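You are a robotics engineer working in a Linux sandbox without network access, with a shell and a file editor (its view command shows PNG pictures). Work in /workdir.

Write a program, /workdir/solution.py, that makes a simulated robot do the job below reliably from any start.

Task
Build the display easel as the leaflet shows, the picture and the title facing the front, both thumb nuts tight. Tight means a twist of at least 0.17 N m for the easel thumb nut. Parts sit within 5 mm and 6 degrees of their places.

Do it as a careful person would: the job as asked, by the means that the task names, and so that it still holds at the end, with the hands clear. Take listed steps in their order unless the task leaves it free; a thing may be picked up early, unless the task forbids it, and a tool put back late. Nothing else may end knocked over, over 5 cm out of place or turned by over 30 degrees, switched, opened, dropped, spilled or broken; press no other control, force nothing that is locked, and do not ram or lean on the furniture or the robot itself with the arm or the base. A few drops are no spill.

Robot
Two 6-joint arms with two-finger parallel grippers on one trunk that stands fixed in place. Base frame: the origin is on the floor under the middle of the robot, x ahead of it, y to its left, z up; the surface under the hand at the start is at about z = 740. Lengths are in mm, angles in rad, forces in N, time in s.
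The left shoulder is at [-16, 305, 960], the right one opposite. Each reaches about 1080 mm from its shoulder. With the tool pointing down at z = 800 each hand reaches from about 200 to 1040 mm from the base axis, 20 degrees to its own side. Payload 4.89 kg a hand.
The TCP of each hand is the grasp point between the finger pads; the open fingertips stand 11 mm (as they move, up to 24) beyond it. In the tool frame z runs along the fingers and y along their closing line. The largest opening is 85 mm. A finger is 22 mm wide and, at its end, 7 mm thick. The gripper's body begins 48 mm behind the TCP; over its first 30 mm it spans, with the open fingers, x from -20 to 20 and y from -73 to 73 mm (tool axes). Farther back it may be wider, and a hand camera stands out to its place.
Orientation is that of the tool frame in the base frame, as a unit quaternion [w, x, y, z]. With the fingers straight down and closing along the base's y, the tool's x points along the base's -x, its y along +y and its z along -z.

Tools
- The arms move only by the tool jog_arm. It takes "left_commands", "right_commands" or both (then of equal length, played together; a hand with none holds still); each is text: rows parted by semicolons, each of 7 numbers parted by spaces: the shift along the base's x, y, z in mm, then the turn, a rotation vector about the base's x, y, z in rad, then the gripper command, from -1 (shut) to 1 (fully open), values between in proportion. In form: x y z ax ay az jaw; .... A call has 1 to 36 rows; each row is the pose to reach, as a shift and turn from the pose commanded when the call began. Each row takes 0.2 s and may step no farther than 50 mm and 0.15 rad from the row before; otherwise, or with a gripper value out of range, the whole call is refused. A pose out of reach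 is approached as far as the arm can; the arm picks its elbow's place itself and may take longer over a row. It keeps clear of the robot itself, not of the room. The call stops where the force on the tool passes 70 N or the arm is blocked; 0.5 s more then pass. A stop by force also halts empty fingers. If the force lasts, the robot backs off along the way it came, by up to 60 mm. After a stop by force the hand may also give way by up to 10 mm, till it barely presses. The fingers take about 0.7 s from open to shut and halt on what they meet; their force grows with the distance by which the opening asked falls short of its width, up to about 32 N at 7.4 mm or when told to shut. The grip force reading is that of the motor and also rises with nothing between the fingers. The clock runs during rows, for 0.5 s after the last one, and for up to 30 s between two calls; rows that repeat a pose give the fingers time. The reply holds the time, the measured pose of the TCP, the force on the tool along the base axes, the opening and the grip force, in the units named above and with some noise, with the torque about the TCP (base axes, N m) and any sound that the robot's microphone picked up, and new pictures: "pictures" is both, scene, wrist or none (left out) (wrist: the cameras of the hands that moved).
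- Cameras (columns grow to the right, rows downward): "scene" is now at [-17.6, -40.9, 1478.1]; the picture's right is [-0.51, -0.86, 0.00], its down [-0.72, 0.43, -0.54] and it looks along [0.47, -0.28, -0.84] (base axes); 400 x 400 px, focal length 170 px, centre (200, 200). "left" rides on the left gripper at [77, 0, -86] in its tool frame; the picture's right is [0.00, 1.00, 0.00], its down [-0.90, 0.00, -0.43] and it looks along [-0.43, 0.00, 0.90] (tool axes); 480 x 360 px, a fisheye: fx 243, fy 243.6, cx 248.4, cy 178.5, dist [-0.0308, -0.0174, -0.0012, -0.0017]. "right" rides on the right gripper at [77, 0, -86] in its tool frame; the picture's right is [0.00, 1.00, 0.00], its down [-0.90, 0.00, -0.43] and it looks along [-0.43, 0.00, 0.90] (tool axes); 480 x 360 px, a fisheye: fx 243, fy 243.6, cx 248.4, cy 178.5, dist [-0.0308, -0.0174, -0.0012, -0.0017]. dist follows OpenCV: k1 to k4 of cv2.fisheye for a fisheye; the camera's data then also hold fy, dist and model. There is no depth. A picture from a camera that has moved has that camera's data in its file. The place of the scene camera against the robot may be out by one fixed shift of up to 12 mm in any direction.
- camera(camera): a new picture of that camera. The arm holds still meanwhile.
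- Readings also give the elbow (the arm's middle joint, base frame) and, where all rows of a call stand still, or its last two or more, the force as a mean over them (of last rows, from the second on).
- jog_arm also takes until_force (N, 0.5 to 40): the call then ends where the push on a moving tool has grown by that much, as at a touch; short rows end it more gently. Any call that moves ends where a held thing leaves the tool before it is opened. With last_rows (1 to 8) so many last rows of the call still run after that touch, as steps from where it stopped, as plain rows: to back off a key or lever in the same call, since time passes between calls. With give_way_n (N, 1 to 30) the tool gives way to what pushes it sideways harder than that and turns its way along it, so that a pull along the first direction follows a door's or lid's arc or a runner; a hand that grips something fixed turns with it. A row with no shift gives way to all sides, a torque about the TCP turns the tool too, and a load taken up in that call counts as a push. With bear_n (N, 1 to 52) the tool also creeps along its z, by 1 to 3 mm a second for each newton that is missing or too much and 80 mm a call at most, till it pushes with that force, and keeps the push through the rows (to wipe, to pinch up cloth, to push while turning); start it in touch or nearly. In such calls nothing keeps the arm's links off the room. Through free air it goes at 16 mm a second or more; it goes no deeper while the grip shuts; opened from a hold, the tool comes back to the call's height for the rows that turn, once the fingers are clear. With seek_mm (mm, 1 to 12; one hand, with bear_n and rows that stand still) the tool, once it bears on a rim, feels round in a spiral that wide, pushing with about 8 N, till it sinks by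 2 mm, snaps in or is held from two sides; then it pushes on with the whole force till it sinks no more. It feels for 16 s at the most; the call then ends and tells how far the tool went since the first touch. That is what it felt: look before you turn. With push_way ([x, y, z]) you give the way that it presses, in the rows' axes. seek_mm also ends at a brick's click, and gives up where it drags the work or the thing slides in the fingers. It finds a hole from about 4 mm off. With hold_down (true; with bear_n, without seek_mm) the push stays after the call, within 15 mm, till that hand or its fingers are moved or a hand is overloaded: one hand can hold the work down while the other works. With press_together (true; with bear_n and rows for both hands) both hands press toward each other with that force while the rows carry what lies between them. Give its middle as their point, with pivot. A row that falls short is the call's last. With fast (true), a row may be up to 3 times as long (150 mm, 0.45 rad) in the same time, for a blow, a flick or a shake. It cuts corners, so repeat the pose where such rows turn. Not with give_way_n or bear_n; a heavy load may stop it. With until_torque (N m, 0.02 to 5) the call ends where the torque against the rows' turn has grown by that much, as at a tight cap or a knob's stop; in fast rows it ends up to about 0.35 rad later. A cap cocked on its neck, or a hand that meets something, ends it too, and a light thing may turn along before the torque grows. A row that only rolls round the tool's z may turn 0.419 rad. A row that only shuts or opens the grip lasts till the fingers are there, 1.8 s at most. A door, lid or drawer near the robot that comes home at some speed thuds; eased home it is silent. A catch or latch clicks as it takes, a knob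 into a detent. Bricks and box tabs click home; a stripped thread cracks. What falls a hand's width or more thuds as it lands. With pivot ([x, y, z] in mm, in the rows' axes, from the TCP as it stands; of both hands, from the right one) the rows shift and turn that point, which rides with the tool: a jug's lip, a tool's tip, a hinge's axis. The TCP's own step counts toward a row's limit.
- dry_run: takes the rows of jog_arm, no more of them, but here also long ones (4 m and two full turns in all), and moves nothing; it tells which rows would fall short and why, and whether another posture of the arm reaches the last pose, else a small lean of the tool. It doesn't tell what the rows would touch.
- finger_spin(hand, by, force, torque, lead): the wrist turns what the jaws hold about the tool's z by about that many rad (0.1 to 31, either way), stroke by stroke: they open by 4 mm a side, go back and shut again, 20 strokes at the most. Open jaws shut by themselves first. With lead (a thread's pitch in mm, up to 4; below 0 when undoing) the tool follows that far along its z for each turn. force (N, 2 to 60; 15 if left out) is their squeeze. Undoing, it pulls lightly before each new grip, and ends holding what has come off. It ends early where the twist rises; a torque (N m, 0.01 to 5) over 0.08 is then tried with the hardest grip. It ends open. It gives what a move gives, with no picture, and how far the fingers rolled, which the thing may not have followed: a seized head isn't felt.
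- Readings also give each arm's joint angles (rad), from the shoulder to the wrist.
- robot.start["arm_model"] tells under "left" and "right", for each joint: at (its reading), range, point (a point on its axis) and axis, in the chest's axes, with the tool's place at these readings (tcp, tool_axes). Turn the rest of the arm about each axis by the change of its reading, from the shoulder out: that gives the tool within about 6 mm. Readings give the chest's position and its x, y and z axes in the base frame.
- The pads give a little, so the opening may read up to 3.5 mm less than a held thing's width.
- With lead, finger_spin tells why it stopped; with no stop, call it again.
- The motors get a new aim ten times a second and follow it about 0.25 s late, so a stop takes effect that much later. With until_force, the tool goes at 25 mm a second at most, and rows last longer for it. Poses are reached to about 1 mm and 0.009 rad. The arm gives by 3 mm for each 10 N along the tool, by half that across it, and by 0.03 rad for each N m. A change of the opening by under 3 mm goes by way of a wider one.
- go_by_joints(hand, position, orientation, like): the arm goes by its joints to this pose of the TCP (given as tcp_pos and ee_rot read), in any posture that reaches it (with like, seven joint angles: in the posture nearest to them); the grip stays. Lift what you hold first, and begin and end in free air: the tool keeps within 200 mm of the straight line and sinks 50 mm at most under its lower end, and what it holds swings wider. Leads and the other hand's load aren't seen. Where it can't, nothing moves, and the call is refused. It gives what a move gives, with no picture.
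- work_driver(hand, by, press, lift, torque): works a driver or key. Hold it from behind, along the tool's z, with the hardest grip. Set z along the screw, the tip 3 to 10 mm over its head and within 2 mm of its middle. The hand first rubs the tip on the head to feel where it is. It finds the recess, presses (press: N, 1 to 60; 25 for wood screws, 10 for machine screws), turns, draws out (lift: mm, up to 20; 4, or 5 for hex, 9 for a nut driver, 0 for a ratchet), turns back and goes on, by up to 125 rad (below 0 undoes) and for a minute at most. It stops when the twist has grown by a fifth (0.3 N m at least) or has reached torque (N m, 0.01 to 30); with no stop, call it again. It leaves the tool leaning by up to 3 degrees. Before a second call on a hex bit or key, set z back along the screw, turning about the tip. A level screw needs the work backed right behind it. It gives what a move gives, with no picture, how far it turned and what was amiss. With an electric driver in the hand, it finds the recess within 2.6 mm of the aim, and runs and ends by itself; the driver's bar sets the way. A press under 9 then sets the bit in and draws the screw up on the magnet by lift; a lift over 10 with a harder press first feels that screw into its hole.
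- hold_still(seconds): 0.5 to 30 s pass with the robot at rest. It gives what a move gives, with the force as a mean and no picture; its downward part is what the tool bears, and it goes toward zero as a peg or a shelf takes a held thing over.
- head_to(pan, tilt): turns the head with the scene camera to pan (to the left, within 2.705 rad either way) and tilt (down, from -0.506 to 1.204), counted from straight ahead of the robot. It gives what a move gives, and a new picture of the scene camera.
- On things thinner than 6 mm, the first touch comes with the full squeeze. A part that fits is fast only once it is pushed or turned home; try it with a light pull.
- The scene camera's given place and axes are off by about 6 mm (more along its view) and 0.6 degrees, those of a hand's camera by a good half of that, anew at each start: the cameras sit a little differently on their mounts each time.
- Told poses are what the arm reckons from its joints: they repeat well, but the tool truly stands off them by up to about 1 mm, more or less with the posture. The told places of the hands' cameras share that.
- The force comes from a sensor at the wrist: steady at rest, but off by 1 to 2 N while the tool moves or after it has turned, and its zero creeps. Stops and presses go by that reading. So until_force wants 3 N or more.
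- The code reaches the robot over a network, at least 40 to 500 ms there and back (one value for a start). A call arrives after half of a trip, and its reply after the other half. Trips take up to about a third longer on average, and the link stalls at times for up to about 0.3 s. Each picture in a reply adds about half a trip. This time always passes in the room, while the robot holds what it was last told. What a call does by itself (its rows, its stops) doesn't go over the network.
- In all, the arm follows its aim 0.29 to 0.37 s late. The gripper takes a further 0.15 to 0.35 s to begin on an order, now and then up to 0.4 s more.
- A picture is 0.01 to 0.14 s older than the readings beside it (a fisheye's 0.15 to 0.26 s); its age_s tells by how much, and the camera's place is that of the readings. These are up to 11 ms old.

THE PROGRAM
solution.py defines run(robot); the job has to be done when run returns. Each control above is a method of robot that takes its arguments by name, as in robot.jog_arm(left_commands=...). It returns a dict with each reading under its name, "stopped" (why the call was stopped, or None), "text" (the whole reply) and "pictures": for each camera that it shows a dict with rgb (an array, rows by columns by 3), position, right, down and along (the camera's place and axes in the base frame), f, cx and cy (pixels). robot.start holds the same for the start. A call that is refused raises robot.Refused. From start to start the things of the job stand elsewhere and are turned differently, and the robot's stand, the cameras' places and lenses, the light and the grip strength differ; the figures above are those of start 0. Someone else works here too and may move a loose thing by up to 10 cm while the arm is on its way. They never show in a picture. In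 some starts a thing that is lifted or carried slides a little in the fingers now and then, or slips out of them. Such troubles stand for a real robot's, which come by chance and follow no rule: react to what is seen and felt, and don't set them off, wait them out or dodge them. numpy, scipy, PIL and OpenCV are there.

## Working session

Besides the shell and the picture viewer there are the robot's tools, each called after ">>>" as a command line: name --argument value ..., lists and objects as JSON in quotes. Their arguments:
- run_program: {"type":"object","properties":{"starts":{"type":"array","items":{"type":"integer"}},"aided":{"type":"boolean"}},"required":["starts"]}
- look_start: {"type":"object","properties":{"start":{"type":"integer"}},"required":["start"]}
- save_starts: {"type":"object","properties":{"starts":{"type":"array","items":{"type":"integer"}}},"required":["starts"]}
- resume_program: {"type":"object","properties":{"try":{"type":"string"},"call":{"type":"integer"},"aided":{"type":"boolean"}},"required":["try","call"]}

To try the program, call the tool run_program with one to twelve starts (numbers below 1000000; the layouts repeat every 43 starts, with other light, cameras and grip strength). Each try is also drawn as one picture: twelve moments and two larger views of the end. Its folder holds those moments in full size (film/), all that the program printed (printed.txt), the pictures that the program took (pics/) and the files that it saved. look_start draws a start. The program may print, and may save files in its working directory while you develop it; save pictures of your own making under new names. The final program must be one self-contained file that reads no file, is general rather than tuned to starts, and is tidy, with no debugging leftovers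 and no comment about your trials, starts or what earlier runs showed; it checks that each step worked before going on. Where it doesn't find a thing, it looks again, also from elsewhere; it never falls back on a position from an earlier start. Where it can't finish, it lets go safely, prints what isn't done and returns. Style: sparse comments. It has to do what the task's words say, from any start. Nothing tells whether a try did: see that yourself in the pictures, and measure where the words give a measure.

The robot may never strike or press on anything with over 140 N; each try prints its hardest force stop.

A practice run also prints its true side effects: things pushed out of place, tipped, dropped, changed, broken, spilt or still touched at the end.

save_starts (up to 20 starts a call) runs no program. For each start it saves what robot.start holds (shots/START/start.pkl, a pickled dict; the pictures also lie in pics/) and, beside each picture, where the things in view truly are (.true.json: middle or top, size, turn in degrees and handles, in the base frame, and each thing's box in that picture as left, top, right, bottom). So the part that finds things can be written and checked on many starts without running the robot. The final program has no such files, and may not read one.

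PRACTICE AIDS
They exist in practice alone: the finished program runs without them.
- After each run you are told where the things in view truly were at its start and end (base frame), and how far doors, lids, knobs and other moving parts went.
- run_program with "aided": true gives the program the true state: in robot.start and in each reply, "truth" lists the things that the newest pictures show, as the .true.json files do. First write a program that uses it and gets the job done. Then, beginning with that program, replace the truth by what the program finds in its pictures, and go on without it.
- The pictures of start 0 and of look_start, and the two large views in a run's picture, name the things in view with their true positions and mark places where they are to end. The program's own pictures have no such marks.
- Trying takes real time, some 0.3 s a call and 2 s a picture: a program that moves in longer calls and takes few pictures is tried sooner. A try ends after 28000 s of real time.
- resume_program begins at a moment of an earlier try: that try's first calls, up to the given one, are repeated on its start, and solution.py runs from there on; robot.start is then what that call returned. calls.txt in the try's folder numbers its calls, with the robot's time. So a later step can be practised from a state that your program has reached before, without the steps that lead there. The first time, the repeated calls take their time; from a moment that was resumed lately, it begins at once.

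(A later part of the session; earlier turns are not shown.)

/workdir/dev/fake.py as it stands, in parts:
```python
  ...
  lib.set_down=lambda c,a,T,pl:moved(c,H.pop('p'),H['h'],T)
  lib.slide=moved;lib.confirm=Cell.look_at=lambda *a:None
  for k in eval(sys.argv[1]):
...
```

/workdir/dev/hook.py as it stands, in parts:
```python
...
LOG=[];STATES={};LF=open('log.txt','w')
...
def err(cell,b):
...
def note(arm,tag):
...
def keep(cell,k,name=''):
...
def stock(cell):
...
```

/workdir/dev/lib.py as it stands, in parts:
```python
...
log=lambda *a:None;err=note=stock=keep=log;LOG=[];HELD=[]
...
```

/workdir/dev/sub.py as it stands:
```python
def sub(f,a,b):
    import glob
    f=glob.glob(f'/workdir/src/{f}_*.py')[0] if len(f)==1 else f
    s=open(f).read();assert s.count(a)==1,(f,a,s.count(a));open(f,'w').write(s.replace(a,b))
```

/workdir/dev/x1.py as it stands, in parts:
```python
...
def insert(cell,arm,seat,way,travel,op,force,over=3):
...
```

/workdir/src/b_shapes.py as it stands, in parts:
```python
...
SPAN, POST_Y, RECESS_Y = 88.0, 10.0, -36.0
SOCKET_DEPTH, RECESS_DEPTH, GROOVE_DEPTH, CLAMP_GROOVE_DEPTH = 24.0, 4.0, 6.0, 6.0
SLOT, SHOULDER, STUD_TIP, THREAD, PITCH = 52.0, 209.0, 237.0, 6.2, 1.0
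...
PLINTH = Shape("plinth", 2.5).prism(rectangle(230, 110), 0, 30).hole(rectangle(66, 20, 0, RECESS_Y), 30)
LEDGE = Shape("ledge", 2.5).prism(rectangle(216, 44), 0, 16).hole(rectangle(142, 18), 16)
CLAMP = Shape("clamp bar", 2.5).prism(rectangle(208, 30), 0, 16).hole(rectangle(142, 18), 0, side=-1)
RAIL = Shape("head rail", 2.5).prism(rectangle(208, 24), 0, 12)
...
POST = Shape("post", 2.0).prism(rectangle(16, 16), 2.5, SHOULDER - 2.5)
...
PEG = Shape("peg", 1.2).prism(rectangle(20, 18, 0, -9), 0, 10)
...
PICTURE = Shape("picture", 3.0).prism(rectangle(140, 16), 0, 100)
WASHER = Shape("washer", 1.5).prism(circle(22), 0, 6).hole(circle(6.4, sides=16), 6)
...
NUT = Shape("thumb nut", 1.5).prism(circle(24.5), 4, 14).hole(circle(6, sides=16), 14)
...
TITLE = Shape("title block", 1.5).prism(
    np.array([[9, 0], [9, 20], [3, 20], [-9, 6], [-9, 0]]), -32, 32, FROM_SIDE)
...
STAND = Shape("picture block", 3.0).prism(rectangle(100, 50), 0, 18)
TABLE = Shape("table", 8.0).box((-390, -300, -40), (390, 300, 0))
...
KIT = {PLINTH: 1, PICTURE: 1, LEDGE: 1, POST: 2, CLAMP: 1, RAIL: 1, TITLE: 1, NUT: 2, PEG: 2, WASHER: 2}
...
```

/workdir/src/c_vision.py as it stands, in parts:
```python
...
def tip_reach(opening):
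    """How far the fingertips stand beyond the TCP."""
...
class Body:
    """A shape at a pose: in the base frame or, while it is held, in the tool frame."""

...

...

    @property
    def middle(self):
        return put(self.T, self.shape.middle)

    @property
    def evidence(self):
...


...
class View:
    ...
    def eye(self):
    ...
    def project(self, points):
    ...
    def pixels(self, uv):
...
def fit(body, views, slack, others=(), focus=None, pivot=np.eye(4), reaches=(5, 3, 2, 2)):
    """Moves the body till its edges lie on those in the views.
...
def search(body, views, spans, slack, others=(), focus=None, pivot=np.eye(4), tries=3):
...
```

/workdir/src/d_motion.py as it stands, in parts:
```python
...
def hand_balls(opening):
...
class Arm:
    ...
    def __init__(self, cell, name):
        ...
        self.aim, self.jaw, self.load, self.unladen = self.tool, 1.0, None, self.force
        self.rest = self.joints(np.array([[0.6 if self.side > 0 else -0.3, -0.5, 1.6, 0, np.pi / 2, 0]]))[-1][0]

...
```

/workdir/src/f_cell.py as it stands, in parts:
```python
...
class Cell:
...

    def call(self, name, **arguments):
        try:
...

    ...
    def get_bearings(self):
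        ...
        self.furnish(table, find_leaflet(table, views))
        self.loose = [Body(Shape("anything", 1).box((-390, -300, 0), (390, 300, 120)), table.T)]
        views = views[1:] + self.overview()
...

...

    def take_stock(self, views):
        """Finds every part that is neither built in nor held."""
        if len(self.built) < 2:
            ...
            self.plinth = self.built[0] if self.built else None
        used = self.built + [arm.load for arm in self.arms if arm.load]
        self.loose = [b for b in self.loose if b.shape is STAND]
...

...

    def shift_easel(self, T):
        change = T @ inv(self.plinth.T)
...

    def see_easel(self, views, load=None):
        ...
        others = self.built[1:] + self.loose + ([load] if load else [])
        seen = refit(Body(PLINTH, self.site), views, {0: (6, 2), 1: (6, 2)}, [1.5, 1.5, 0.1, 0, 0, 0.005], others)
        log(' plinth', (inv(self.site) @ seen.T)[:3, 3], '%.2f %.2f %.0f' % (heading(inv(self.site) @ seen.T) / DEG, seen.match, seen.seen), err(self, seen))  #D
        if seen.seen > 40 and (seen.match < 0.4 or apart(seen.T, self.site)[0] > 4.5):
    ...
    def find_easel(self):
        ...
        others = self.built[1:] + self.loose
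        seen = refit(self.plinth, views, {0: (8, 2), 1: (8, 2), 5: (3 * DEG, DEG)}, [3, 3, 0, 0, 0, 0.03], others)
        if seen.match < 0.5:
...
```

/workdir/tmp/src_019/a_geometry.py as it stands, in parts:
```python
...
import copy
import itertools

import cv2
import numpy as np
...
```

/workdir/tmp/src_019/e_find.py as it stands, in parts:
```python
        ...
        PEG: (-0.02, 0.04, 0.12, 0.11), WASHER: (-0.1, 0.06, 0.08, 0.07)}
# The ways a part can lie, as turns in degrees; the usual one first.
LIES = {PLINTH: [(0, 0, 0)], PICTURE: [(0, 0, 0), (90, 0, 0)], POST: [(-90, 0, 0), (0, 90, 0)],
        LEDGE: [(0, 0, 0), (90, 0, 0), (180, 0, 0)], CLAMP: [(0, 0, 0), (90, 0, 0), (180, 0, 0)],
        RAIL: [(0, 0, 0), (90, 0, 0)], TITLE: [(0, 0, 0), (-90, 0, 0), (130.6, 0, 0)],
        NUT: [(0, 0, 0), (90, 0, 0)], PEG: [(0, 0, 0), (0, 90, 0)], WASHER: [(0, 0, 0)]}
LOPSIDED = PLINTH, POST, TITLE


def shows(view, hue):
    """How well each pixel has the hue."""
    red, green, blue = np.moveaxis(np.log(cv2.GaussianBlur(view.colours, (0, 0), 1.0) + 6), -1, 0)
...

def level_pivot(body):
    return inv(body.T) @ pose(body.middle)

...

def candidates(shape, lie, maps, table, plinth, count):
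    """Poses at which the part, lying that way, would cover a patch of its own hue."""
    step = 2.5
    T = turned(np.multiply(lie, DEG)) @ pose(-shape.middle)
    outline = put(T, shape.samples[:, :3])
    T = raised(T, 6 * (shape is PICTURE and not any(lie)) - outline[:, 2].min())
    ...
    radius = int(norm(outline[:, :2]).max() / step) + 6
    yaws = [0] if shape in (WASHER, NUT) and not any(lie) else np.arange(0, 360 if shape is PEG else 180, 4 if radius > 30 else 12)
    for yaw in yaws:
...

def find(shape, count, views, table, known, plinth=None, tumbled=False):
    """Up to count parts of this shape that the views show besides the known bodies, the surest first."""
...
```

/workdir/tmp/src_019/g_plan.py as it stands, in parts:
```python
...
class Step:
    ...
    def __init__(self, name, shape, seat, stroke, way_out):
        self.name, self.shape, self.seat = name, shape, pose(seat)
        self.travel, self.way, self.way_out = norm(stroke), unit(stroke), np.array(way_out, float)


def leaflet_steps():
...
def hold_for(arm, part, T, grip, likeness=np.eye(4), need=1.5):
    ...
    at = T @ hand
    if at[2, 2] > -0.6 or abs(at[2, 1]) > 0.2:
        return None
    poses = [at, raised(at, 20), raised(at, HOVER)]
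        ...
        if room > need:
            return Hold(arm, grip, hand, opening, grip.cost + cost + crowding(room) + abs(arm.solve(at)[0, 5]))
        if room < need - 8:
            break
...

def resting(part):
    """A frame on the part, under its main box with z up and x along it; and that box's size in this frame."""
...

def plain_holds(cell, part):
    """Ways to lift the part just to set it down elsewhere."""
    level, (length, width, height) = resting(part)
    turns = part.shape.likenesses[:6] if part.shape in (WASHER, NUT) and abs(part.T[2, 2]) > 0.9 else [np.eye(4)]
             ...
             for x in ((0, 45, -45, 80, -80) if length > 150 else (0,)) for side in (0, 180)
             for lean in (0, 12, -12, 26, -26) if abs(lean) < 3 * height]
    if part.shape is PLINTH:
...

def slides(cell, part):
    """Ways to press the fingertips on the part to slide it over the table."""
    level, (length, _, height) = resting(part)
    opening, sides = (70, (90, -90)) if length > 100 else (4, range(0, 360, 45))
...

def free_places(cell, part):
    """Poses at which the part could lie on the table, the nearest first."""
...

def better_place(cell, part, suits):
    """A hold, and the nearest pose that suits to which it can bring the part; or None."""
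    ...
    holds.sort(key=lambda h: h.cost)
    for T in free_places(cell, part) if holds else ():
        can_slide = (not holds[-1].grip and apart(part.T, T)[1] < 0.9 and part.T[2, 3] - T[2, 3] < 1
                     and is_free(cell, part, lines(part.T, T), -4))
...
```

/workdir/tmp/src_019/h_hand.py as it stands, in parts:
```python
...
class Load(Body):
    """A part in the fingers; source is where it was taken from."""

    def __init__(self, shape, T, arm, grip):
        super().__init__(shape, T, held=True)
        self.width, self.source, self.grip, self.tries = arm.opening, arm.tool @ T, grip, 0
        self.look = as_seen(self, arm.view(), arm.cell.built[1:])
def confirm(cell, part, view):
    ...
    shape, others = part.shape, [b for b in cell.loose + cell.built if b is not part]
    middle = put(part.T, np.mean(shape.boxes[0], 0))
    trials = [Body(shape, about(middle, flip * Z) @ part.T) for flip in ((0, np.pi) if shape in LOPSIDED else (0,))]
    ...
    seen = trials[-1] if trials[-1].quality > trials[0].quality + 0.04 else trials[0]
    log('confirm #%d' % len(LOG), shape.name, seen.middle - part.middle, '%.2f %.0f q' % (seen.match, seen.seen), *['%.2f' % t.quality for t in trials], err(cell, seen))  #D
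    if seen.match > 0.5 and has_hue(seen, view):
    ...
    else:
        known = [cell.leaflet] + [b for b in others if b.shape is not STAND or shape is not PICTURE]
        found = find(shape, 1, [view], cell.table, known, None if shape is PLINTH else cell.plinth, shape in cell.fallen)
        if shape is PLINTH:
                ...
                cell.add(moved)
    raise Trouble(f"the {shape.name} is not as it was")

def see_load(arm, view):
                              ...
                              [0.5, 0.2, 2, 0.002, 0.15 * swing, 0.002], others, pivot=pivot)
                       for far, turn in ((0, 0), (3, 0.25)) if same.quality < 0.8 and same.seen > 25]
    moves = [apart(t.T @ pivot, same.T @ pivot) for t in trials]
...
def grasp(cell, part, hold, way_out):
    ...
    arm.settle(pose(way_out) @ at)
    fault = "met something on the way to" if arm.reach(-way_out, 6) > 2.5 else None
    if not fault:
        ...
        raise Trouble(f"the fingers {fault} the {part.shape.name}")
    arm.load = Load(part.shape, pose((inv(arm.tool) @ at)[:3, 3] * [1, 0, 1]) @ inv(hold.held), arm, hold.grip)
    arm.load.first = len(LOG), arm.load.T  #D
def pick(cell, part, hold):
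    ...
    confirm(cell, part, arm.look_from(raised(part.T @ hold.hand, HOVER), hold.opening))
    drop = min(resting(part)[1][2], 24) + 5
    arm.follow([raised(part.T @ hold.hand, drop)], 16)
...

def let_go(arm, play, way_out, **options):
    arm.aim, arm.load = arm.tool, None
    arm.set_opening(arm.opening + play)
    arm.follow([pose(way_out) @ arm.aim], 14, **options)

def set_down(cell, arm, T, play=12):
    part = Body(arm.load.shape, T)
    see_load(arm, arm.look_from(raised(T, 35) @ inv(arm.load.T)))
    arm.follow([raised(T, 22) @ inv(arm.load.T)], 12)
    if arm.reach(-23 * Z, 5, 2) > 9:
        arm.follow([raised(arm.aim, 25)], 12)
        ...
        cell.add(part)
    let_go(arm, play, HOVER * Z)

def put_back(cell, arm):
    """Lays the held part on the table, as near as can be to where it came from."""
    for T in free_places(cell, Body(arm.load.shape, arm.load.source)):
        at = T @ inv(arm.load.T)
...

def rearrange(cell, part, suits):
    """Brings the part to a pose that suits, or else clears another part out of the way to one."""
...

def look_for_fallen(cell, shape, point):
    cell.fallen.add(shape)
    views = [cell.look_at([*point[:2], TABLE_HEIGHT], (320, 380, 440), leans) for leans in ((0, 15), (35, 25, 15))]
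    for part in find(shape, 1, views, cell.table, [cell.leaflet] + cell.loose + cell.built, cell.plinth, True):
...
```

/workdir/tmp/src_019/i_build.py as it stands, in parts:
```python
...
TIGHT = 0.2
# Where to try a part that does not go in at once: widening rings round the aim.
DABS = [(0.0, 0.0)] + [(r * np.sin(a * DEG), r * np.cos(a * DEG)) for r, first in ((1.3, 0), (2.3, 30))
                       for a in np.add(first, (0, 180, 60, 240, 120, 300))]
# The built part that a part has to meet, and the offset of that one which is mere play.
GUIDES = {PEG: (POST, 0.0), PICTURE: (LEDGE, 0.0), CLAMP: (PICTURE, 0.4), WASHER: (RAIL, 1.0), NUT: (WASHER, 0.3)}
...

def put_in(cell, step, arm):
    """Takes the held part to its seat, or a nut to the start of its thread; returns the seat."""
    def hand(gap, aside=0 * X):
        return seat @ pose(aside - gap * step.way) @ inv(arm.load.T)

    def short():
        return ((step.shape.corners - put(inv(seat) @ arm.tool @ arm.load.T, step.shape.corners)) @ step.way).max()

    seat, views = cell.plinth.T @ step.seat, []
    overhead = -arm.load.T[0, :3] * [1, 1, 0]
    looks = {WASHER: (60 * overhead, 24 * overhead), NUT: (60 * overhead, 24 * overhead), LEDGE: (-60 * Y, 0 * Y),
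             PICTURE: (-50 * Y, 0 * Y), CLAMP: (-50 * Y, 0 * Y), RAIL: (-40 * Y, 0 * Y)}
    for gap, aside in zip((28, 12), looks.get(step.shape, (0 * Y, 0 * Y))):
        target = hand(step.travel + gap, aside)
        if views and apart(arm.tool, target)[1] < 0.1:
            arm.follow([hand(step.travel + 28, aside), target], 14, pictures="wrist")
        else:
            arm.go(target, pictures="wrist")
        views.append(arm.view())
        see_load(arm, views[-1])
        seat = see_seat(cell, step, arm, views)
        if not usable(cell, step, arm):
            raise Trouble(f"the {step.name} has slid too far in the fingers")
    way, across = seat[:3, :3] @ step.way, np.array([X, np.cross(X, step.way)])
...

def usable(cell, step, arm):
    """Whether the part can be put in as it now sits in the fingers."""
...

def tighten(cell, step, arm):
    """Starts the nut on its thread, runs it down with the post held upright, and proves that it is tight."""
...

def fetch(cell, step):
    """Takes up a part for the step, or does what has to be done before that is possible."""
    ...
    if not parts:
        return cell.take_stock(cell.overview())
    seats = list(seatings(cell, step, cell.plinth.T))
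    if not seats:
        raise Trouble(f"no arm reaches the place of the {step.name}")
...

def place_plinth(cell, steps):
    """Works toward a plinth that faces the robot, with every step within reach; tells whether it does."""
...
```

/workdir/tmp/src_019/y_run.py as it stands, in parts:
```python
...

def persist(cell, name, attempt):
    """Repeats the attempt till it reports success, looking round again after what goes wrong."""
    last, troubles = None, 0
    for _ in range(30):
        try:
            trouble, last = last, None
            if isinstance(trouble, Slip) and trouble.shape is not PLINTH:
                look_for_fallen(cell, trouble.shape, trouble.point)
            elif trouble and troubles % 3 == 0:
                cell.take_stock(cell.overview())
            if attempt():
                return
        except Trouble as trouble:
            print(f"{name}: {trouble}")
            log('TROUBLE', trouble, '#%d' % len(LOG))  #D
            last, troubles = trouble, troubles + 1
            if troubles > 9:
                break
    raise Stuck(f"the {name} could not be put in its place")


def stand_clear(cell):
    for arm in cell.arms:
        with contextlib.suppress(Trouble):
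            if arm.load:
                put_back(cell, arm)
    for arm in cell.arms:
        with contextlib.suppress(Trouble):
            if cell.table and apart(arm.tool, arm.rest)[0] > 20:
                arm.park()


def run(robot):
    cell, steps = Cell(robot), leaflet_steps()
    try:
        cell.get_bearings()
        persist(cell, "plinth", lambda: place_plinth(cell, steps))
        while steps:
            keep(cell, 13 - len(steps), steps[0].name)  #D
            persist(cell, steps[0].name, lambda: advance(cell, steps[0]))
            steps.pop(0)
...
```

View /workdir/tmp/a.png

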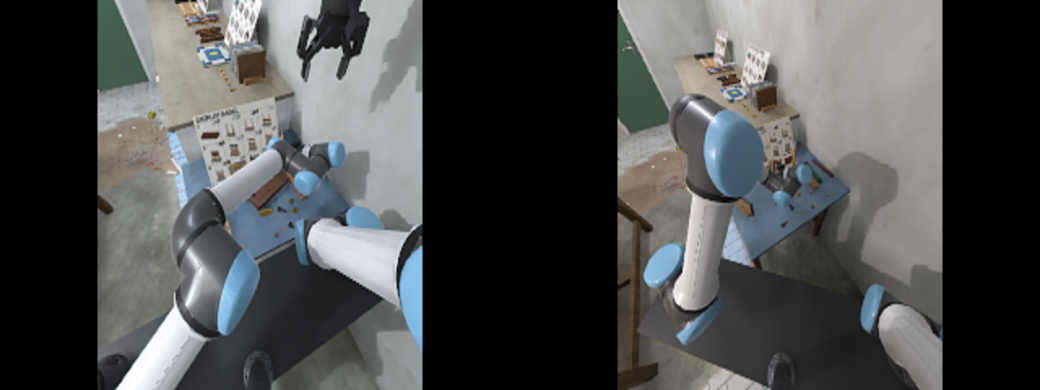

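```bash
cd /workdir; cat > dev/e1.py <<'E'
from sub import sub
import re,glob
def cut(f,a,b,new):
    f=glob.glob(f'/workdir/src/{f}_*.py')[0];s=open(f).read();i=s.index(a);j=s.index(b,i) if b else len(s);open(f,'w').write(s[:i]+new+s[j:])
sub('d','0.6 if self.side > 0 else -0.3','0.6 if self.side > 0 else -0.8')
cut('e','# The ways a part can lie','def shows','''# The ways a part can lie, as turns in degrees; the usual one first.
UPRIGHT, OVER, ON_FRONT, ON_BACK, ON_END = (0, 0, 0), (180, 0, 0), (90, 0, 0), (-90, 0, 0), (0, 90, 0)
LIES = {PLINTH: [UPRIGHT], PICTURE: [UPRIGHT, ON_BACK, ON_END], POST: [ON_BACK, ON_END],
        LEDGE: [UPRIGHT, OVER, ON_FRONT, ON_END], CLAMP: [UPRIGHT, OVER, ON_FRONT, ON_END],
        RAIL: [UPRIGHT, ON_FRONT, ON_END], TITLE: [UPRIGHT, ON_BACK, (130.6, 0, 0)],
        NUT: [UPRIGHT, OVER, ON_FRONT], PEG: [UPRIGHT, ON_END, ON_FRONT], WASHER: [UPRIGHT, ON_FRONT]}
LOPSIDED = PLINTH, POST, TITLE


''')
sub('e','''def level_pivot(body):
''','''def bulk(shape):
    """The corners of a part's main body."""
    return shape.vertices if shape is NUT else shape.solids[0]


def resting(shape, T):
    """A frame on a part that lies at T, under its main body with z up and x along it; and that body's size there."""
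    up = max(shape.tops, key=lambda top: top @ T[2, :3])
    along = max((a for a in (X, Y, Z) if abs(a @ up) < 0.1), key=lambda a: a @ (shape.high - shape.low))
    level = frame(0 * X, along, up)
    points = bulk(shape) @ level[:3, :3]
    size = np.ptp(points, axis=0)
    return level @ pose(points.min(0) + size * [0.5, 0.5, 0]), size


def levelled(shape, T):
    """The pose in which a part at T would come to lie on the table."""
    level = T @ resting(shape, T)[0]
    return frame([*level[:2, 3], TABLE_HEIGHT], level[:3, 0], Z) @ inv(level) @ T


def end_for_end(body):
    level = resting(body.shape, body.T)[0]
    return Body(body.shape, body.T @ level @ turned(np.pi * Z) @ inv(level))


def level_pivot(body):
''')
sub('e','''def candidates(shape, lie, maps, table, plinth, count):
    """Poses at which the part, lying that way, would cover a patch of its own hue."""''','''def candidates(shape, lie, maps, table, plinth, count):
    """Poses at which the part, lying that way, would cover a patch of its own hue; each with how well it would."""''')
sub('e','outline = put(T, shape.samples[:, :3])','outline = put(T, shape.vertices)')
sub('e','yaws = [0] if shape in (WASHER, NUT) and not any(lie) else np.arange(0, 360 if shape is PEG else 180, 4 if radius > 30 else 12)',
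'''is_round = shape in (WASHER, NUT) and lie != ON_FRONT
    yaws = np.arange(0, 1 if is_round else 360 if shape is PEG else 180, 4 if radius > 30 else 12)''')
cut('e','def find(shape',None,'''def tilted(body, views, others):
    """A copy of a long part, fitted as if one end or side of it rested on something."""
    level, size = resting(body.shape, body.T)
    slack, trials = [3, 3, 3, 0.1, 0.05, 0.05], []
    for side, rise in itertools.product((X, -X, Y, -Y) if size[1] > 50 else (X, -X), (8, 16, 25, 35, 47, 62)):
        lifted = about(-side * size / 2, np.cross(side, Z) * np.arcsin(rise / abs(side @ size)))
        trials.append(search(Body(body.shape, body.T @ level @ lifted @ inv(level)), views,
                             {0: (12, 2), 1: (10, 2), 5: (0.09, 0.03)}, slack, others,
                             pivot=level @ pose(size * Z / 2), tries=1))
    return max(trials, key=lambda b: b.quality)


def find(shape, count, views, table, known, plinth=None, tumbled=False):
    """Up to count parts of this shape that the views show besides the known bodies, the surest first."""
    def nearest(body):
        showing = (v for v, _, valid in maps if valid[v.pixels(v.project(put(body.T, shape.corners)))].any())
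        return sorted(showing, key=lambda v: norm(v.eye[:3, 3] - body.middle))[:5]

    cover = [b for b in known if b is not plinth or shape is RAIL]
    maps = [(v, shows(v, HUES[shape]), uncovered(v, cover)) for v in views]
    colours = {}
    for lie in LIES[shape][:None if tumbled else 1]:
        for colour, T in candidates(shape, lie, maps, table, plinth, count + (6 if shape is WASHER else 2)):
            bodies = [Body(shape, T)]
            if shape in LOPSIDED or lie in (ON_FRONT, ON_END):
                bodies.append(end_for_end(bodies[0]))
            if shape is PICTURE and tumbled and lie == UPRIGHT:
                bodies.append(Body(shape, levelled(shape, T)))
            for body in bodies:
                slack, swing = level_slack(body), 3 / norm(resting(shape, T)[1][:2] / 2)
                search(body, nearest(body), {0: (10, 2), 1: (10, 2), 5: (2 * swing * (slack[5] > 0), swing)}, slack,
                       known, pivot=level_pivot(body), tries=2)
                colours[body] = colour
    if tumbled and shape.length > 100:
        good = [b for b in colours if b.quality > 0.72]
        rest = [b for b in colours if colours[b] > 0.3 and resting(shape, b.T)[1][2] < 50
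                and all(norm(b.middle - g.middle) > 40 for g in good)]
        for body in sorted(rest, key=colours.get)[-4:] if len(good) < count or count > 1 else ():
            colours[tilted(body, nearest(body), known)] = colours[body] - 0.06
    TRIALS.append(colours)  #D
    merits = {b: b.quality + 0.5 * colour + 0.05 * np.log(b.seen) for b, colour in colours.items()
              if b.seen > 6 and b.match > 0.42 and b.match + 0.5 * colour > 0.72}
    found = []
    for best in sorted(merits, key=merits.get, reverse=True):
        spheres, others = body_balls(best), [b for b in known + found if b.shape is not STAND]
        if len(found) < count and gap_to(others, spheres[:, :3], spheres[:, 3]) > -4:
            rivals = [fit(b, nearest(best), level_slack(b), known, pivot=level_pivot(b), reaches=(2,)) for b in merits
                      if norm(b.middle - best.middle) < 10 + shape.length / 9 and merits[b] > merits[best] - 0.15]
            body = max(rivals, key=lambda b: b.evidence)
            if shape is PICTURE and faces_back(body, views):
                body.T = body.T @ turned(np.pi * Z)
            found.append(body)
    return found
TRIALS = []  #D
''')
sub('f','''    def take_stock(self, views):
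''','''    def survey(self, *points):
        """Looks over the table anew, also at these points, and closely at parts that may have tumbled."""
        def look(point, *how):
            with contextlib.suppress(Trouble):
                views.append(self.look_at(point, *how))

        views = []
        for point in points:
            look([*point[:2], TABLE_HEIGHT], (320, 380, 440))
        views += self.overview()
        self.take_stock(views)
        if self.plinth and any(self.missing(shape) for shape in self.fallen):
            for x in (170, 0, -170):
                look(put(self.plinth.T, (x, 70, 0)), (360, 420, 480, 540))
            self.take_stock(views)
        for part, side in itertools.product([b for b in self.loose if b.shape in self.fallen], (-0.8, 0.8)):
            near = 170 + part.shape.length / 3
            look(part.middle, (near, near + 50, near + 110, near + 200), (35, 25, 10), self.table.T @ turned(side * Z))
        if self.fallen:
            self.take_stock(views)

    def missing(self, shape):
        return KIT[shape] - sum(b.shape is shape for b in self.loose + self.built + self.held)

    def take_stock(self, views):
''')
sub('f','''    def call(self''','''    @property
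    def held(self):
        return [arm.load for arm in self.arms if arm.load]

    def call(self''')
cut('f','''        used = self.built + [arm.load''','''    def shift_easel''','''        before, self.loose = self.loose, [b for b in self.loose if b.shape is STAND]
        for shape in sorted(KIT, key=lambda s: s in self.fallen):
            known = [self.leaflet] + self.built + self.held
            known += [b for b in self.loose if b.shape is not STAND or shape is not PICTURE]
            if self.missing(shape):
                for part in find(shape, self.missing(shape), views, self.table, known, self.plinth, shape in self.fallen):
                    self.add(part)
                    if shape in self.fallen: log('fallen', shape.name, part.middle, part.T[2, :3], '%.2f' % part.quality, err(self, part))  #D
        log('stock', stock(self))  #D

    def add(self, part):
        if part.shape is PICTURE and part.T[2, 2] > 0.9 and 3 < part.T[2, 3] - TABLE_HEIGHT < 10:
            self.loose = [b for b in self.loose if b.shape is not STAND] + [Body(STAND, levelled(PICTURE, part.T))]
        self.loose.append(part)

'''.replace('before, self.loose = self.loose, [','self.loose = [').replace('sorted(KIT, key=lambda s: s in self.fallen)','KIT'))
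cut('f','''        seen = refit(Body(PLINTH, self.site)''','''        log(' plinth''','''        slack = [1.5, 1.5, 0.1, 0, 0, 0.005]
        seen = refit(Body(PLINTH, self.site), views, {0: (6, 2), 1: (6, 2)}, slack, others)
        if seen.match < 0.8 and seen.seen > 120:
            seen = refit(seen, views, {0: (30, 2), 1: (30, 2), 5: (4 * DEG, DEG)}, slack, others, doubt=0.12)
''')
sub('f','''{0: (8, 2), 1: (8, 2), 5: (3 * DEG, DEG)}, [3, 3, 0, 0, 0, 0.03], others)''','''{0: (34, 2), 1: (34, 2), 5: (8 * DEG, DEG)}, [3, 3, 0, 0, 0, 0.03], others)''')
# planning
cut('g','def resting','def plain_holds','')
sub('g','''    if at[2, 2] > -0.6 or abs(at[2, 1]) > 0.2:
        return None''','''    if at[2, 2] > -0.45 or abs(at[2, 1]) > 0.3:
        return None''')
sub('g','''            return Hold(arm, grip, hand, opening, grip.cost + cost + crowding(room) + abs(arm.solve(at)[0, 5]))
''','''            cost += arm.cell.chance.uniform(0, 4 * arm.cell.troubles)
            return Hold(arm, grip, hand, opening, grip.cost + cost + crowding(room) + abs(arm.solve(at)[0, 5]))
''')
sub('g','level, (length, width, height) = resting(part)','level, (length, width, height) = resting(part.shape, part.T)')
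sub('g','level, (length, _, height) = resting(part)','level, (length, _, height) = resting(part.shape, part.T)')
sub('g','if abs(lean) < 3 * height]','if corner_drop(lean) < height - 5]')
sub('g','''def slides(cell''','''def next_tops(shape, T):
    """The sides that may come to the top next as a part at T is turned upright; none if it is upright."""
    goals = [Z, -Z] if shape in (RAIL, PEG, WASHER) else [Z]
    stages = {PEG: [Y], NUT: [X, -X, Y, -Y], WASHER: goals, TITLE: goals}.get(shape, [X, -X])
    up = resting(shape, T)[0][:3, 2]
    return [] if shape is POST or max(goals @ up) > 0.9 else goals if max(stages @ up) > 0.9 else stages


def turning_holds(cell, part, T, need=1.5):
    """Holds with which the part, lying at T, can be turned a stage toward upright, to the pose hold.end."""
    shape = part.shape
    level, size = resting(shape, T)
    for top in next_tops(shape, T):
        pivot = frame(put(level, size * Z / 2), top, level[:3, 2])
        # A small part falls flat by itself from a slant.
        turn = np.arccos(top @ pivot[:3, 2]) / DEG - 25 * abs(top[2]) * (shape.length < 70)
        after = turned(-turn * DEG * Y) @ inv(pivot)
        heights = np.array([size[2] / 2, -put(after, shape.vertices)[:, 2].min()])
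        width = np.ptp(bulk(shape) @ pivot[:3, 1])
        for share in (0.5, 0.42, 0.58, 0.33, 0.67) if width < 70 else ():
            leans = np.array([share, 1 - share]) * turn
            through = min(heights / np.cos(leans * DEG))
            depth = min(28 - through, *(heights - 1.2 - corner_drop(leans)) / np.cos(leans * DEG))
            for side, lean in ((0, leans[0]), (180, -leans[0])):
                grip = Grip(put(turned(leans[0] * DEG * Y), -depth * Z), side, lean, width, 30 - 2 * (through + depth))
                hand = hand_balls(width)
                if gap_to([Body(shape, inv(pivot @ grip.T))], hand[:, :3], hand[:, 3]) > 5:
                    for hold in filter(None, (hold_for(arm, part, T, grip, pivot, need) for arm in cell.arms)):
                        hold.end = raised(levelled(shape, T) @ pivot @ after, heights[1] - heights[0])
                        yield hold


def turned_place(cell, part, T, need=1.5):
    """A hold on the part at T and a free pose, a stage nearer to upright, to which it can bring it; or None."""
    holds = sorted(turning_holds(cell, part, T, need), key=lambda h: h.cost)[:10]
    for places in itertools.islice(zip(*[free_places(cell, part, hold.end, 25) for hold in holds]), 400):
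        for hold, end in zip(holds, places):
            at = end @ hold.hand
            if hold.arm.clearance([at, raised(at, HOVER)], hold.opening, ignore=[part], near=[cell.table]) > 4:
                if not next_tops(part.shape, end) or any(turning_holds(cell, part, end, 8)):
                    return hold, end
    return None


def slides(cell''')
cut('g','def free_places','def better_place','''def free_places(cell, part, start, gap=10):
    """The level moves of the pose start at which the part would lie free, the nearest first."""
    middle = put(start, part.shape.middle)
    moves = np.array(list(itertools.product(range(-600, 601, 25), range(-425, 426, 25),
                                            range(-180, 180, 60 if part.shape in (WASHER, NUT) else 20))))
    moves = moves[(abs(moves[:, :2] + put(inv(cell.table.T), middle)[:2]) < TABLE.high[:2] - 40).all(1)]
    effort = norm(moves[:, :2]) + abs(moves[:, 2]) * (0.8 if part.shape.length > 100 else 0.3)
    for x, y, yaw in moves[effort.argsort()[:4000]]:
        T = pose(cell.table.T[:3, :2] @ (x, y)) @ about(middle, yaw * DEG * Z) @ start
        if is_free(cell, part, T, 4 if part.shape is PLINTH else gap):
            yield T


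''')
sub('g','for T in free_places(cell, part) if holds','for T in free_places(cell, part, levelled(part.shape, part.T)) if holds')
sub('g','part.T[2, 3] - T[2, 3] < 1','part.T[2, 3] - T[2, 3] < 4')
E
python3 dev/e1.py; cd dev;  python3 fake.py 'range(43)' 2>&1 | tail -5
```

```text
                ~~~~~^^^^^^^^^^^^^^^^
  File "/workdir/src/e_find.py", line 131, in shows
    red, green, blue = np.moveaxis(np.log(cv2.GaussianBlur(view.colours, (0, 0), 1.0) + 6), -1, 0)
                                                           ^^^^^^^^^^^^
AttributeError: 'NoneType' object has no attribute 'colours'
```

```bash
cd /workdir; cat >> dev/sub.py <<'E'
def cut(f,a,b,new):
    import glob
    f=glob.glob(f'/workdir/src/{f}_*.py')[0];s=open(f).read();i=s.index(a);j=s.index(b,i) if b else len(s);open(f,'w').write(s[:i]+new+s[j:])
E
cat > dev/e1.py <<'E'
from sub import *
sub('h','''    """A part in the fingers; source is where it was taken from."""''','''    """A part in the fingers: taken is how it sat there at first, and source is where it came from."""''')
sub('h','''self.width, self.source, self.grip, self.tries = arm.opening, arm.tool @ T, grip, 0''','''self.width, self.taken, self.source, self.grip, self.tries = arm.opening, T, arm.tool @ T, grip, 0''')
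cut('h','''    middle = put(part.T, np.mean(shape.boxes[0], 0))''','''    log('confirm''','''    trials = [refit(t, [view], {0: (9, 1.5), 1: (9, 1.5)}, level_slack(part), others, level_pivot(t), 0.02)
              for t in ([part, end_for_end(part)] if shape in LOPSIDED else [part])]
    seen = trials[-1] if trials[-1].evidence > trials[0].evidence + 4 else trials[0]
''')
sub('h',"*['%.2f' % t.quality for t in trials], err(cell, seen))","*['%.2f/%.0f' % (t.quality, t.evidence) for t in trials], err(cell, seen))")
cut('h','''    else:
        known = [cell.leaflet]''','''    raise Trouble(f"the {shape.name} is not''','''    elif shape is PLINTH or shape in cell.fallen:
        cell.survey(part.middle)
    else:
        cell.loose.remove(part)
        known = [cell.leaflet] + [b for b in others if b.shape is not STAND or shape is not PICTURE]
        for moved in find(shape, 1, [view], cell.table, known, cell.plinth):
            cell.add(moved)
''')
sub('h','''                       for far, turn in ((0, 0), (3, 0.25)) if same.quality < 0.8 and same.seen > 25]''','''                       for far, turn, least in ((0, 0, 25), (3, 0.25, 25 + load.shape.length / 5))
                       if same.quality < 0.8 and same.seen > least]''')
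cut('h','''    fault = "met something''','''    arm.load = Load(''','''    try:
        if arm.reach(-way_out, 6) > 2.5:
            raise Trouble(f"the fingers met something on the way to the {part.shape.name}")
        if cell.reading["stopped"]:
            arm.follow([raised(arm.aim, 1 + tip_reach(hold.grip.width) - tip_reach(arm.opening))], 3)
        arm.set_opening(0, pictures="wrist")
        note(arm, 'shut')  #D
        seen = refit(part, [arm.view()], {0: (part.shape.length / 2, 1.5)}, [2, 2, 0.3, 0, 0, 0.02],
                     cell.loose + cell.built, resting(part.shape, part.T)[0], 0.15)
        if not -3.6 < arm.opening - hold.grip.width < 2 or apart(seen.T, part.T)[0] > 6:
            log(' missed', seen.middle - part.middle, seen.quality)  #D
            raise Trouble(f"the fingers missed the {part.shape.name}")
    except Trouble:
        arm.set_opening(max(hold.opening, arm.opening + 8 * (arm.jaw == -1)))
        arm.follow([pose(way_out) @ at, raised(pose(way_out) @ at, 30)], 16)
        raise
''')
sub('h','resting(part)[1][2]','resting(part.shape, part.T)[1][2]')
sub('h','''    part = Body(arm.load.shape, T)
''','''    part = Body(arm.load.shape, levelled(arm.load.shape, T))
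''')
sub('h','''    if arm.reach(-23 * Z, 5, 2) > 9:''','''    left = arm.reach(-24.5 * Z, 5, 1.5)
    if left > 11 and arm.reach(-left * Z, 5, 1.5) > 11:''')
sub('h','free_places(cell, Body(arm.load.shape, arm.load.source))','free_places(cell, arm.load, levelled(arm.load.shape, arm.load.source))')
cut('h','\n\ndef look_for_fallen',None,'')
sub('h','def let_go(arm, play, way_out, **options):','def let_go(arm, opening, way_out, **options):')
sub('h','''    arm.set_opening(arm.opening + play)
    arm.follow([pose(way_out)''','''    arm.set_opening(opening)
    arm.follow([pose(way_out)''')
sub('h','let_go(arm, play, HOVER * Z)','let_go(arm, arm.opening + play, HOVER * Z)')
sub('g','''np.array(way_out, float)
''','''np.array(way_out, float)
        self.placed, self.rolled = False, 0.0
''')
cut('i','# Where to try','# The built part','''# Where to try a part that does not go in at once: rings round the aim, and the aim again after each.
DABS = [(0.0, 0.0)] + [(r * np.sin(a * DEG), r * np.cos(a * DEG)) for radius, first in ((1.3, 0), (2.3, 30))
                       for r, a in zip([radius] * 6 + [0], np.add(first, (0, 180, 60, 240, 120, 300, 0)))]
# Parts that stand only this much too high when they miss their seats.
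LAST_DROP = {PICTURE: GROOVE_DEPTH, CLAMP: CLAMP_GROOVE_DEPTH, TITLE: RECESS_DEPTH, NUT: 3.8}
''')
cut('i','def put_in','def usable','''def approach(cell, step, arm):
    """Brings the held part before its seat, looking from two places on the way; returns the seat."""
    def hand(gap, aside):
        return seat @ pose(aside - (step.travel + gap) * step.way) @ inv(arm.load.T)

    seat, views = cell.plinth.T @ step.seat, []
    overhead = -arm.load.T[0, :3] * [1, 1, 0]
    looks = {WASHER: (60 * overhead, 24 * overhead), NUT: (60 * overhead, 24 * overhead), LEDGE: (-60 * Y, 0 * Y),
             PICTURE: (-50 * Y, 0 * Y), CLAMP: (-50 * Y, 0 * Y), RAIL: (-40 * Y, 0 * Y)}
    for gap, wish in zip((28, 14), looks.get(step.shape, (0 * Y, 0 * Y))):
        aside = next((a for a in (wish, wish / 2, -wish / 2)
                      if arm.clearance(lines(hand(28, a), hand(gap, a), hand(gap, 0)), arm.opening, load=arm.load) > 6), 0)
        if views and apart(arm.tool, hand(gap, aside))[1] < 0.1:
            arm.follow([hand(28, aside), hand(gap, aside)], 14, pictures="wrist")
        else:
            arm.go(hand(gap, aside), pictures="wrist")
        views.append(arm.view())
        see_load(arm, views[-1])
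        seat = see_seat(cell, step, arm, views)
        if not usable(cell, step, arm):
            raise Trouble(f"the {step.name} has slid too far in the fingers")
    return seat


def feel_in(step, arm, seat):
    """Feels the held part into its seat, or a nut onto the start of its thread; tells whether it went in."""
    def hand(gap, dab=(0, 0)):
        return seat @ pose(dab @ np.array([X, np.cross(X, step.way)]) - gap * step.way) @ inv(load.T)

    def short(held):
        return (shape.corners - put(inv(seat) @ arm.tool @ held, shape.corners)) @ step.way

    shape, load, stops = step.shape, arm.load, []
    gap, end, drop = step.travel + 4, THREAD * (shape is NUT), LAST_DROP.get(shape, 0)
    beyond, leeway = (1.3, 3) if shape is PEG else (5, 1.9 if drop else 8)
    for dab in DABS[:3] if shape is PEG else DABS:
        arm.follow([hand(gap, dab)], 8)
        arm.settle(hand(gap, dab))
        miss = seat[:3, :3].T @ (arm.tool[:3, 3] - hand(gap, dab)[:3, 3])  #D
        way = short(load.taken if drop else load.T).mean() - end + beyond
        arm.reach(way * seat[:3, :3] @ step.way, 5, 1.0, pictures="wrist")
        first = short(load.taken).mean() - end  #D
        if drop and shape is not NUT and 1 < short(load.taken).mean() < 15:
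            rubs = 2.2 * np.sin(np.r_[0, np.linspace(0, 2 * np.pi, 21), 0, 0])[:, None] * seat[:3, 0]
            arm.jog(pose(rubs) @ arm.aim, bear_n=max(1.0, arm.unladen[2] + 5), push_way=[0, 0, -1], pictures="wrist")
        if shape not in (WASHER, NUT):
            see_load(arm, arm.view())
        stop = short(load.taken if drop else load.T).mean() - end
        log(' dab', np.array(dab), 'miss', miss[:2], 'stop %.1f %.1f' % (first, stop), (inv(seat) @ arm.tool @ arm.load.T)[:3, 3], bool(arm.cell.reading['stopped']), err(arm.cell, Body(step.shape, seat)))  #D
        # A part that has slid down in the fingers stops early, but still lower than it did on the rim.
        if -4 < stop < leeway or (stop < 10 and any(0.7 * drop < s - stop < 1.4 * drop for s in stops)):
            return True
        stops.append(stop)
        proud = short(load.T).max()
        gap = proud + 5 if step.travel > 40 else max(step.travel, proud) + 4
        arm.follow([hand(proud, dab), hand(gap, dab)], 8)
        if stop < 0:
            break
    arm.follow([hand(gap), hand(step.travel + 28)], 10)
    return False


''')
cut('i','def tighten','def place_plinth','''def start_thread(arm):
    arm.jog(arm.aim @ turned(np.linspace(0, 1.2, 11)[:, None] * Z), bear_n=max(1.0, arm.unladen[2] + 6))


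def reach_round(cell, step, T):
    """Sets the nearest hand, open, round the step's part, which is in the easel at T; returns its arm and grip."""
    arm, grip, _ = min(seatings(cell, step, cell.plinth.T), default=(None,) * 3,
                       key=lambda s: np.dot(apart(s[0].tool, T @ s[1].T), (0.1, 1)) + s[2])
    if arm is None:
        raise Trouble(f"no arm reaches the {step.name}")
    cell.see_easel([arm.look_from(raised(T @ grip.T, 40), grip.width + 20)])
    arm.follow([raised(T @ grip.T, 22)], 12)
    if arm.reach(-22 * Z, 6) > 2.5:
        arm.follow([raised(T @ grip.T, 40)], 12)
        raise Trouble(f"the fingers met something on the way to the {step.name}")
    return arm, grip


def tighten(cell, step):
    """Runs the nut down with the post held upright, and proves that it is tight."""
    def spin(by, **options):
        reply = cell.call("finger_spin", hand=arm.name, by=by, force=20, lead=PITCH * np.sign(by), **options)
        note(arm, 'spun')  #D
        step.rolled += np.sign(by) * abs(reply["fingers rolled"])
        arm.aim = arm.tool
        arm.set_opening(38)
        arm.follow([home @ grip.T], 33)
        if "nothing" in (reply["stopped"] or ""):
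            step.placed, step.rolled = False, 0.0
            raise Slip(cell.built.pop().shape, home[:3, 3])
        return reply["stopped"]

    home = raised(cell.plinth.T @ step.seat, 2)
    arm, grip = reach_round(cell, step, raised(home, 3 * (step.rolled < 8)))
    try:
        if cell.troubles:
            arm.set_opening(0)
            start_thread(arm)
        for _ in range(6):
            resists = spin(12, torque=TIGHT + 0.02)
            if resists and step.rolled < 8:
                spin(-step.rolled - 2)
                raise Trouble(f"the {step.name} binds at the start of its thread")
            for _ in range(3 if resists and step.rolled > 4 * THREAD / PITCH else 0):
                twist = try_twist(arm)
                log(' twist %.3f' % twist)  #D
                if twist > TIGHT:
                    print(f"{step.name}: bears a twist of {twist:.2f} N m")
                    return True
        raise Trouble(f"the {step.name} does not get tight")
    finally:
        let_go(arm, 44, step.way_out)


def square_up(cell, step):
    """The posts have play: brings the head rail over its place; tells whether it is there."""
    if cell.site is None:
        cell.find_easel()
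    views = [cell.look_at(put(cell.plinth.T @ step.seat, x * X), (220, 280, 340), (25, 35, 15), cell.plinth.T)
             for x in (50, -50)]
    cell.see_easel(views)
    seat = cell.plinth.T @ step.seat
    rail = refit(Body(RAIL, seat), views, {0: (7, 1), 1: (7, 1), 5: (3 * DEG, DEG)}, [2, 2, 0.3, 0, 0, 0.03],
                 [b for b in cell.built if b.shape is not RAIL], doubt=0.02)
    off = norm(put(rail.T, [SPAN * X, -SPAN * X]) - put(seat, [SPAN * X, -SPAN * X])).max()
    log(' square %.1f' % off, (inv(seat) @ rail.T)[:3, 3], '%.1f %.2f' % (heading(inv(seat) @ rail.T) / DEG, rail.match), err(cell, Body(RAIL, seat)))  #D
    if rail.match > 0.5 and off < min(2.2 + 0.6 * cell.troubles, 4.5):
        return True
    arm, grip = reach_round(cell, step, rail.T)
    arm.set_opening(0)
    arm.follow([seat @ grip.T], 1)
    let_go(arm, 44, step.way_out)
    raise Trouble(f"it stood {off:.1f} mm off its place")


def inspect(cell, step, views):
    """The step's part as the views show it at its seat, or None; and whether it is home."""
    shape, axis = step.shape, int(abs(step.way).argmax())
    seat = cell.plinth.T @ step.seat @ pose(THREAD * (shape is NUT) * Z)
    swing = min(0.03, 4 / shape.length)
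    slack = [1.5, 1.5, 1.5, swing, swing, 0 if shape in (WASHER, NUT) else swing]
    spans = {0: (4.5, 1.5), 1: (4.5, 1.5), 4: (swing, swing), axis: (12, 1.5)}
    seen = refit(Body(shape, seat), views, spans, slack, cell.built, pose(shape.middle), 0.12)
    out = put(inv(seat) @ seen.T, shape.corners) - shape.corners
    log(' seen #%d' % len(LOG), out.mean(0), rotvec(inv(seat) @ seen.T) / DEG, 'max %.1f %.2f %.0f' % (max(-out @ step.way), seen.match, seen.seen), err(cell, Body(shape, seat)))  #D
    if seen.match < 0.45 or min(out @ step.way) > 4 or (HUES[shape] is BRASS and not has_hue(seen, views[-1])):
        return None, False
    return seen, max(-out @ step.way) < 2.8 and norm(out.mean(0)) < 7 and apart(seen.T, seat)[1] < 5 * DEG


def is_home(cell, step, arm, load):
    """Checks the part that was let go. One that sits wrongly is taken out again."""
    seat, views = cell.plinth.T @ step.seat, [arm.view()]
    for sides in ((0,), (-0.6, 0.6)):
        for side in sides:
            with contextlib.suppress(Trouble):
                views.append(cell.look_at(put(seat, step.shape.middle), (200, 260, 320), (50, 40, 30, 15),
                                          seat @ turned(side * Z)))
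        try:
            cell.see_easel(views)
        except Trouble:
            cell.find_easel()
        part, home = inspect(cell, step, views)
        if home:
            return True
    if part is None:
        raise Slip(step.shape, seat[:3, 3])
    grip, way_out = load.grip, seat[:3, :3] @ step.way_out
    arm.go(pose(way_out) @ part.T @ grip.T, grip.width + 16)
    grasp(cell, part, Hold(arm, grip, grip.T, grip.width + 16, 0), way_out)
    arm.load.source = load.source
    arm.follow([pose(seat[:3, :3] @ step.way * -(step.travel + 28)) @ arm.aim], 8)
    raise Trouble(f"the {step.name} did not sit right")


def fetch(cell, step):
    """Takes up a part for the step, or does what has to be done before that is possible."""
    parts = [b for b in cell.loose if b.shape is step.shape]
    if not parts:
        cell.survey()
        if not any(b.shape is step.shape for b in cell.loose):
            cell.fallen.add(step.shape)
            raise Trouble(f"the {step.shape.name} is not to be seen")
        return
    seats = list(seatings(cell, step, cell.plinth.T))
    if not seats:
        raise Trouble(f"no arm reaches the place of the {step.name}")
    options = [(hold, part) for part in parts for hold in direct_holds(part, part.T, seats)
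               if not next_tops(part.shape, part.T)]
    if options:
        hold, part = min(options, key=lambda o: o[0].cost)
        return pick(cell, part, hold)
    for part in parts:
        if not next_tops(part.shape, part.T):
            if rearrange(cell, part, lambda T: any(direct_holds(part, T, seats, 9))):
                return
        elif turn_over(cell, part) or rearrange(cell, part, lambda T: any(turning_holds(cell, part, T, 12))):
            return
    cell.survey()
    raise Trouble(f"there is no way to take hold of the {step.shape.name}")


def advance(cell, step):
    """Does the next thing that the step needs; tells whether the step is done."""
    if cell.site is None:
        cell.find_easel()
    if step.placed:
        return step.shape is not NUT or tighten(cell, step)
    arm = next((a for a in cell.arms if a.load), None)
    if arm is None:
        fetch(cell, step)
    elif arm.load.tries > 1 or not usable(cell, step, arm):
        put_back(cell, arm)
    else:
        put_in(cell, step, arm)
    return False


''')
sub('i','def is_home(cell, step, arm, load):','def check(cell, step, arm, load):')
sub('i','''        if home:
            return True
    if part is None:''','''        if home:
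            return
    if part is None:''')
sub('i','def fetch(','''def put_in(cell, step, arm):
    load = arm.load
    load.tries += 1
    seat = approach(cell, step, arm)
    try:
        if not feel_in(step, arm, seat):
            cell.site = None
            load.tries += apart(load.T, load.taken)[0] > 2
            raise Trouble(f"the {step.name} does not go home")
        if step.shape is NUT:
            upright = cell.plinth.T @ step.seat @ inv(load.T)
            arm.follow([pose((upright[:3, 3] - arm.aim[:3, 3]) * [1, 1, 0]) @ arm.aim], 3)
            start_thread(arm)
    except Slip as slip:
        print(f"{step.name}: {slip}")
        log('SLIP at seat')  #D
    let_go(arm, load.grip.width + 16, seat[:3, :3] @ step.way_out, pictures="wrist")
    check(cell, step, arm, load)
    cell.built.append(Body(step.shape, cell.plinth.T @ step.seat))
    step.placed, cell.troubles = True, 0


def fetch(''')
sub('i','''        cell.take_stock(cell.overview())
        return False
    confirm''','''        cell.survey()
        return False
    confirm''')
sub('h','def rearrange(','''def turn_over(cell, part):
    """Turns a part that has tumbled a stage toward upright, if there is room to."""
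    plan = turned_place(cell, part)
    if plan:
        hold, end = plan
        log('turn_over', part.shape.name, hold.arm.name, part.T[2, :3], end[2, :3], put(end, part.shape.middle) - part.middle)  #D
        pick(cell, part, hold)
        set_down(cell, hold.arm, end, 20)
    return bool(plan)


def rearrange(''')
cut('g','def turned_place','    for places in','''def turned_place(cell, part):
    """A hold on the part and a free pose, a stage nearer to upright, to which it can bring it; or None."""
    holds = sorted(turning_holds(cell, part, part.T), key=lambda h: h.cost)[:10]
''')
sub('g','''raised(at, HOVER)], hold.opening, ignore=[part], near=[cell.table]) > 4:''','''raised(at, HOVER)], hold.grip.width + 20, ignore=[part], near=[cell.table]) > 4:''')
cut('y','def persist',None,'''def persist(cell, name, attempt):
    """Repeats the attempt till it reports success, looking round again after what goes wrong."""
    last, cell.troubles = None, 0
    for _ in range(60):
        try:
            trouble, last = last, None
            if isinstance(trouble, Slip):
                cell.fallen.add(trouble.shape)
                cell.site = None
                cell.survey(trouble.point)
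            elif trouble and cell.troubles % 3 == 0:
                cell.survey()
            if attempt():
                return
        except Trouble as trouble:
            print(f"{name}: {trouble}")
            log('TROUBLE', trouble, '#%d' % len(LOG))  #D
            last, cell.troubles = trouble, cell.troubles + 1
            if cell.troubles > 11:
                break
    raise Stuck(f"the {name} could not be put in its place")


def stand_clear(cell):
    for arm in cell.arms * 3:
        with contextlib.suppress(Trouble):
            if arm.load:
                put_back(cell, arm)
    for arm in cell.arms * 2:
        with contextlib.suppress(Trouble):
            if cell.table and apart(arm.tool, arm.rest)[0] > 20:
                arm.park()


def jobs_for(cell):
    steps = leaflet_steps()
    rail = next(step for step in steps if step.shape is RAIL)
    jobs = [(step.name, partial(advance, cell, step)) for step in steps]
    jobs.insert(-1, ("top of the frame", partial(square_up, cell, rail)))
    return [("plinth", partial(place_plinth, cell, steps))] + jobs


def run(robot):
    cell = Cell(robot)
    jobs = jobs_for(cell)
    try:
        cell.get_bearings()
        while jobs:
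            keep(cell, 14 - len(jobs), jobs[0][0])  #D
            persist(cell, *jobs[0])
            jobs.pop(0)
        print("The easel is built.")
    except (Stuck, Trouble) as reason:
        print(f"Stopped: {reason}. Not done: {', '.join(name for name, _ in jobs)}.")
        log('GIVE UP', reason)  #D
    stand_clear(cell)
''')
sub('a','import itertools\n','import itertools\nfrom functools import partial\n')
sub('/workdir/dev/fake.py','lib.confirm=Cell.look_at=','lib.confirm=Cell.survey=Cell.look_at=')
E
python3 dev/e1.py; cd dev;  time python3 fake.py 'range(43)' 2>&1 | tail -5
```

```text
 0 10s l3 linth:cl0,25,20 peg:cr-0,-0,-40 peg:cr-75,100,-160 ledge:cr-100,150,0  rail:sr-50,0,-0 block:cr0,0,-60 |  1 8s l4 3 |  2 5s l1 2 |  3 4s l0 linth:cr-0,0,160 3 |  4 21s l1 linth:cl-0,-0,-160 post:sr25,-75,0  rail:cr-50,-0,0 asher:sr-25,25,0 b nut:cr-0,25,0 b nut:cr-0,50,-0 |  5 7s l3 2 |  6 12s l1  rail:sr-50,0,-0 asher:sr-0,25,-0 asher:sr-0,25,0 b nut:cr25,25,-0 block:cl0,0,-40 |  7 9s l9 2 |  8 7s l9 2 |  9 14s l7 post:cr0,0,-40 peg:cr-0,-0,-40 p bar:cl-50,0,0  rail:sr-100,-50,0 b nut:cr-25,-25,0 | 10 7s l3 2 | 11 9s l1 2 | 12 11s l0 post:cr25,0,0 peg:cr0,0,20 peg:cr0,-0,20 p bar:cr-25,-0,0  rail:sr-50,0,-0 asher:sr-0,50,0 b nut:cr-0,25,0 | 13 4s l0 linth:cr-0,-0,160 2 | 14 5s l2 2 | 15 6s l5 2 | 16 25s l3 linth:cl-50,50,-20 post:cr25,0,-0 p bar:cr-25,0,-0  rail:sr-100,-0,-0 asher:sr-50,-0,-0 b nut:cr0,50,-0 | 17 10s l5 3 | 18 5s l2 1 | 19 8s l2 linth:cl-0,-0,-160 3 | 20 5s l3 2 | 21 5s l0 linth:cr-0,-0,-140 3 | 22 8s l5 linth:cl0,-0,160 post:cr25,-0,-20 peg:cl0,0,20 p bar:cr-25,0,-0  rail:sr-100,-0,-0 | 23 7s l3 2 | 24 3s l0 1 | 25 7s l2 3 | 26 5s l1 4 | 27 11s l10 4 | 28 12s l3 4 | 29 6s l0 3 | 30 8s l5 3 | 31 14s l5 3 | 32 8s l2 linth:cl-0,-0,160 4 | 33 6s l6 2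 | 34 5s l2 2 | 35 7s l1 1 | 36 7s l11 2 | 37 7s l1 2 | 38 5s l1 linth:cl-0,25,0 3 | 39 4s l2 linth:cr-50,25,-20 FAIL there is no way to take hold of the washer 10 3 | 40 6s l1 2 | 41 12s l3 3 | 42 5s l0 2 | 
real	5m50.603s
user	5m47.776s
sys	0m0.250s
```

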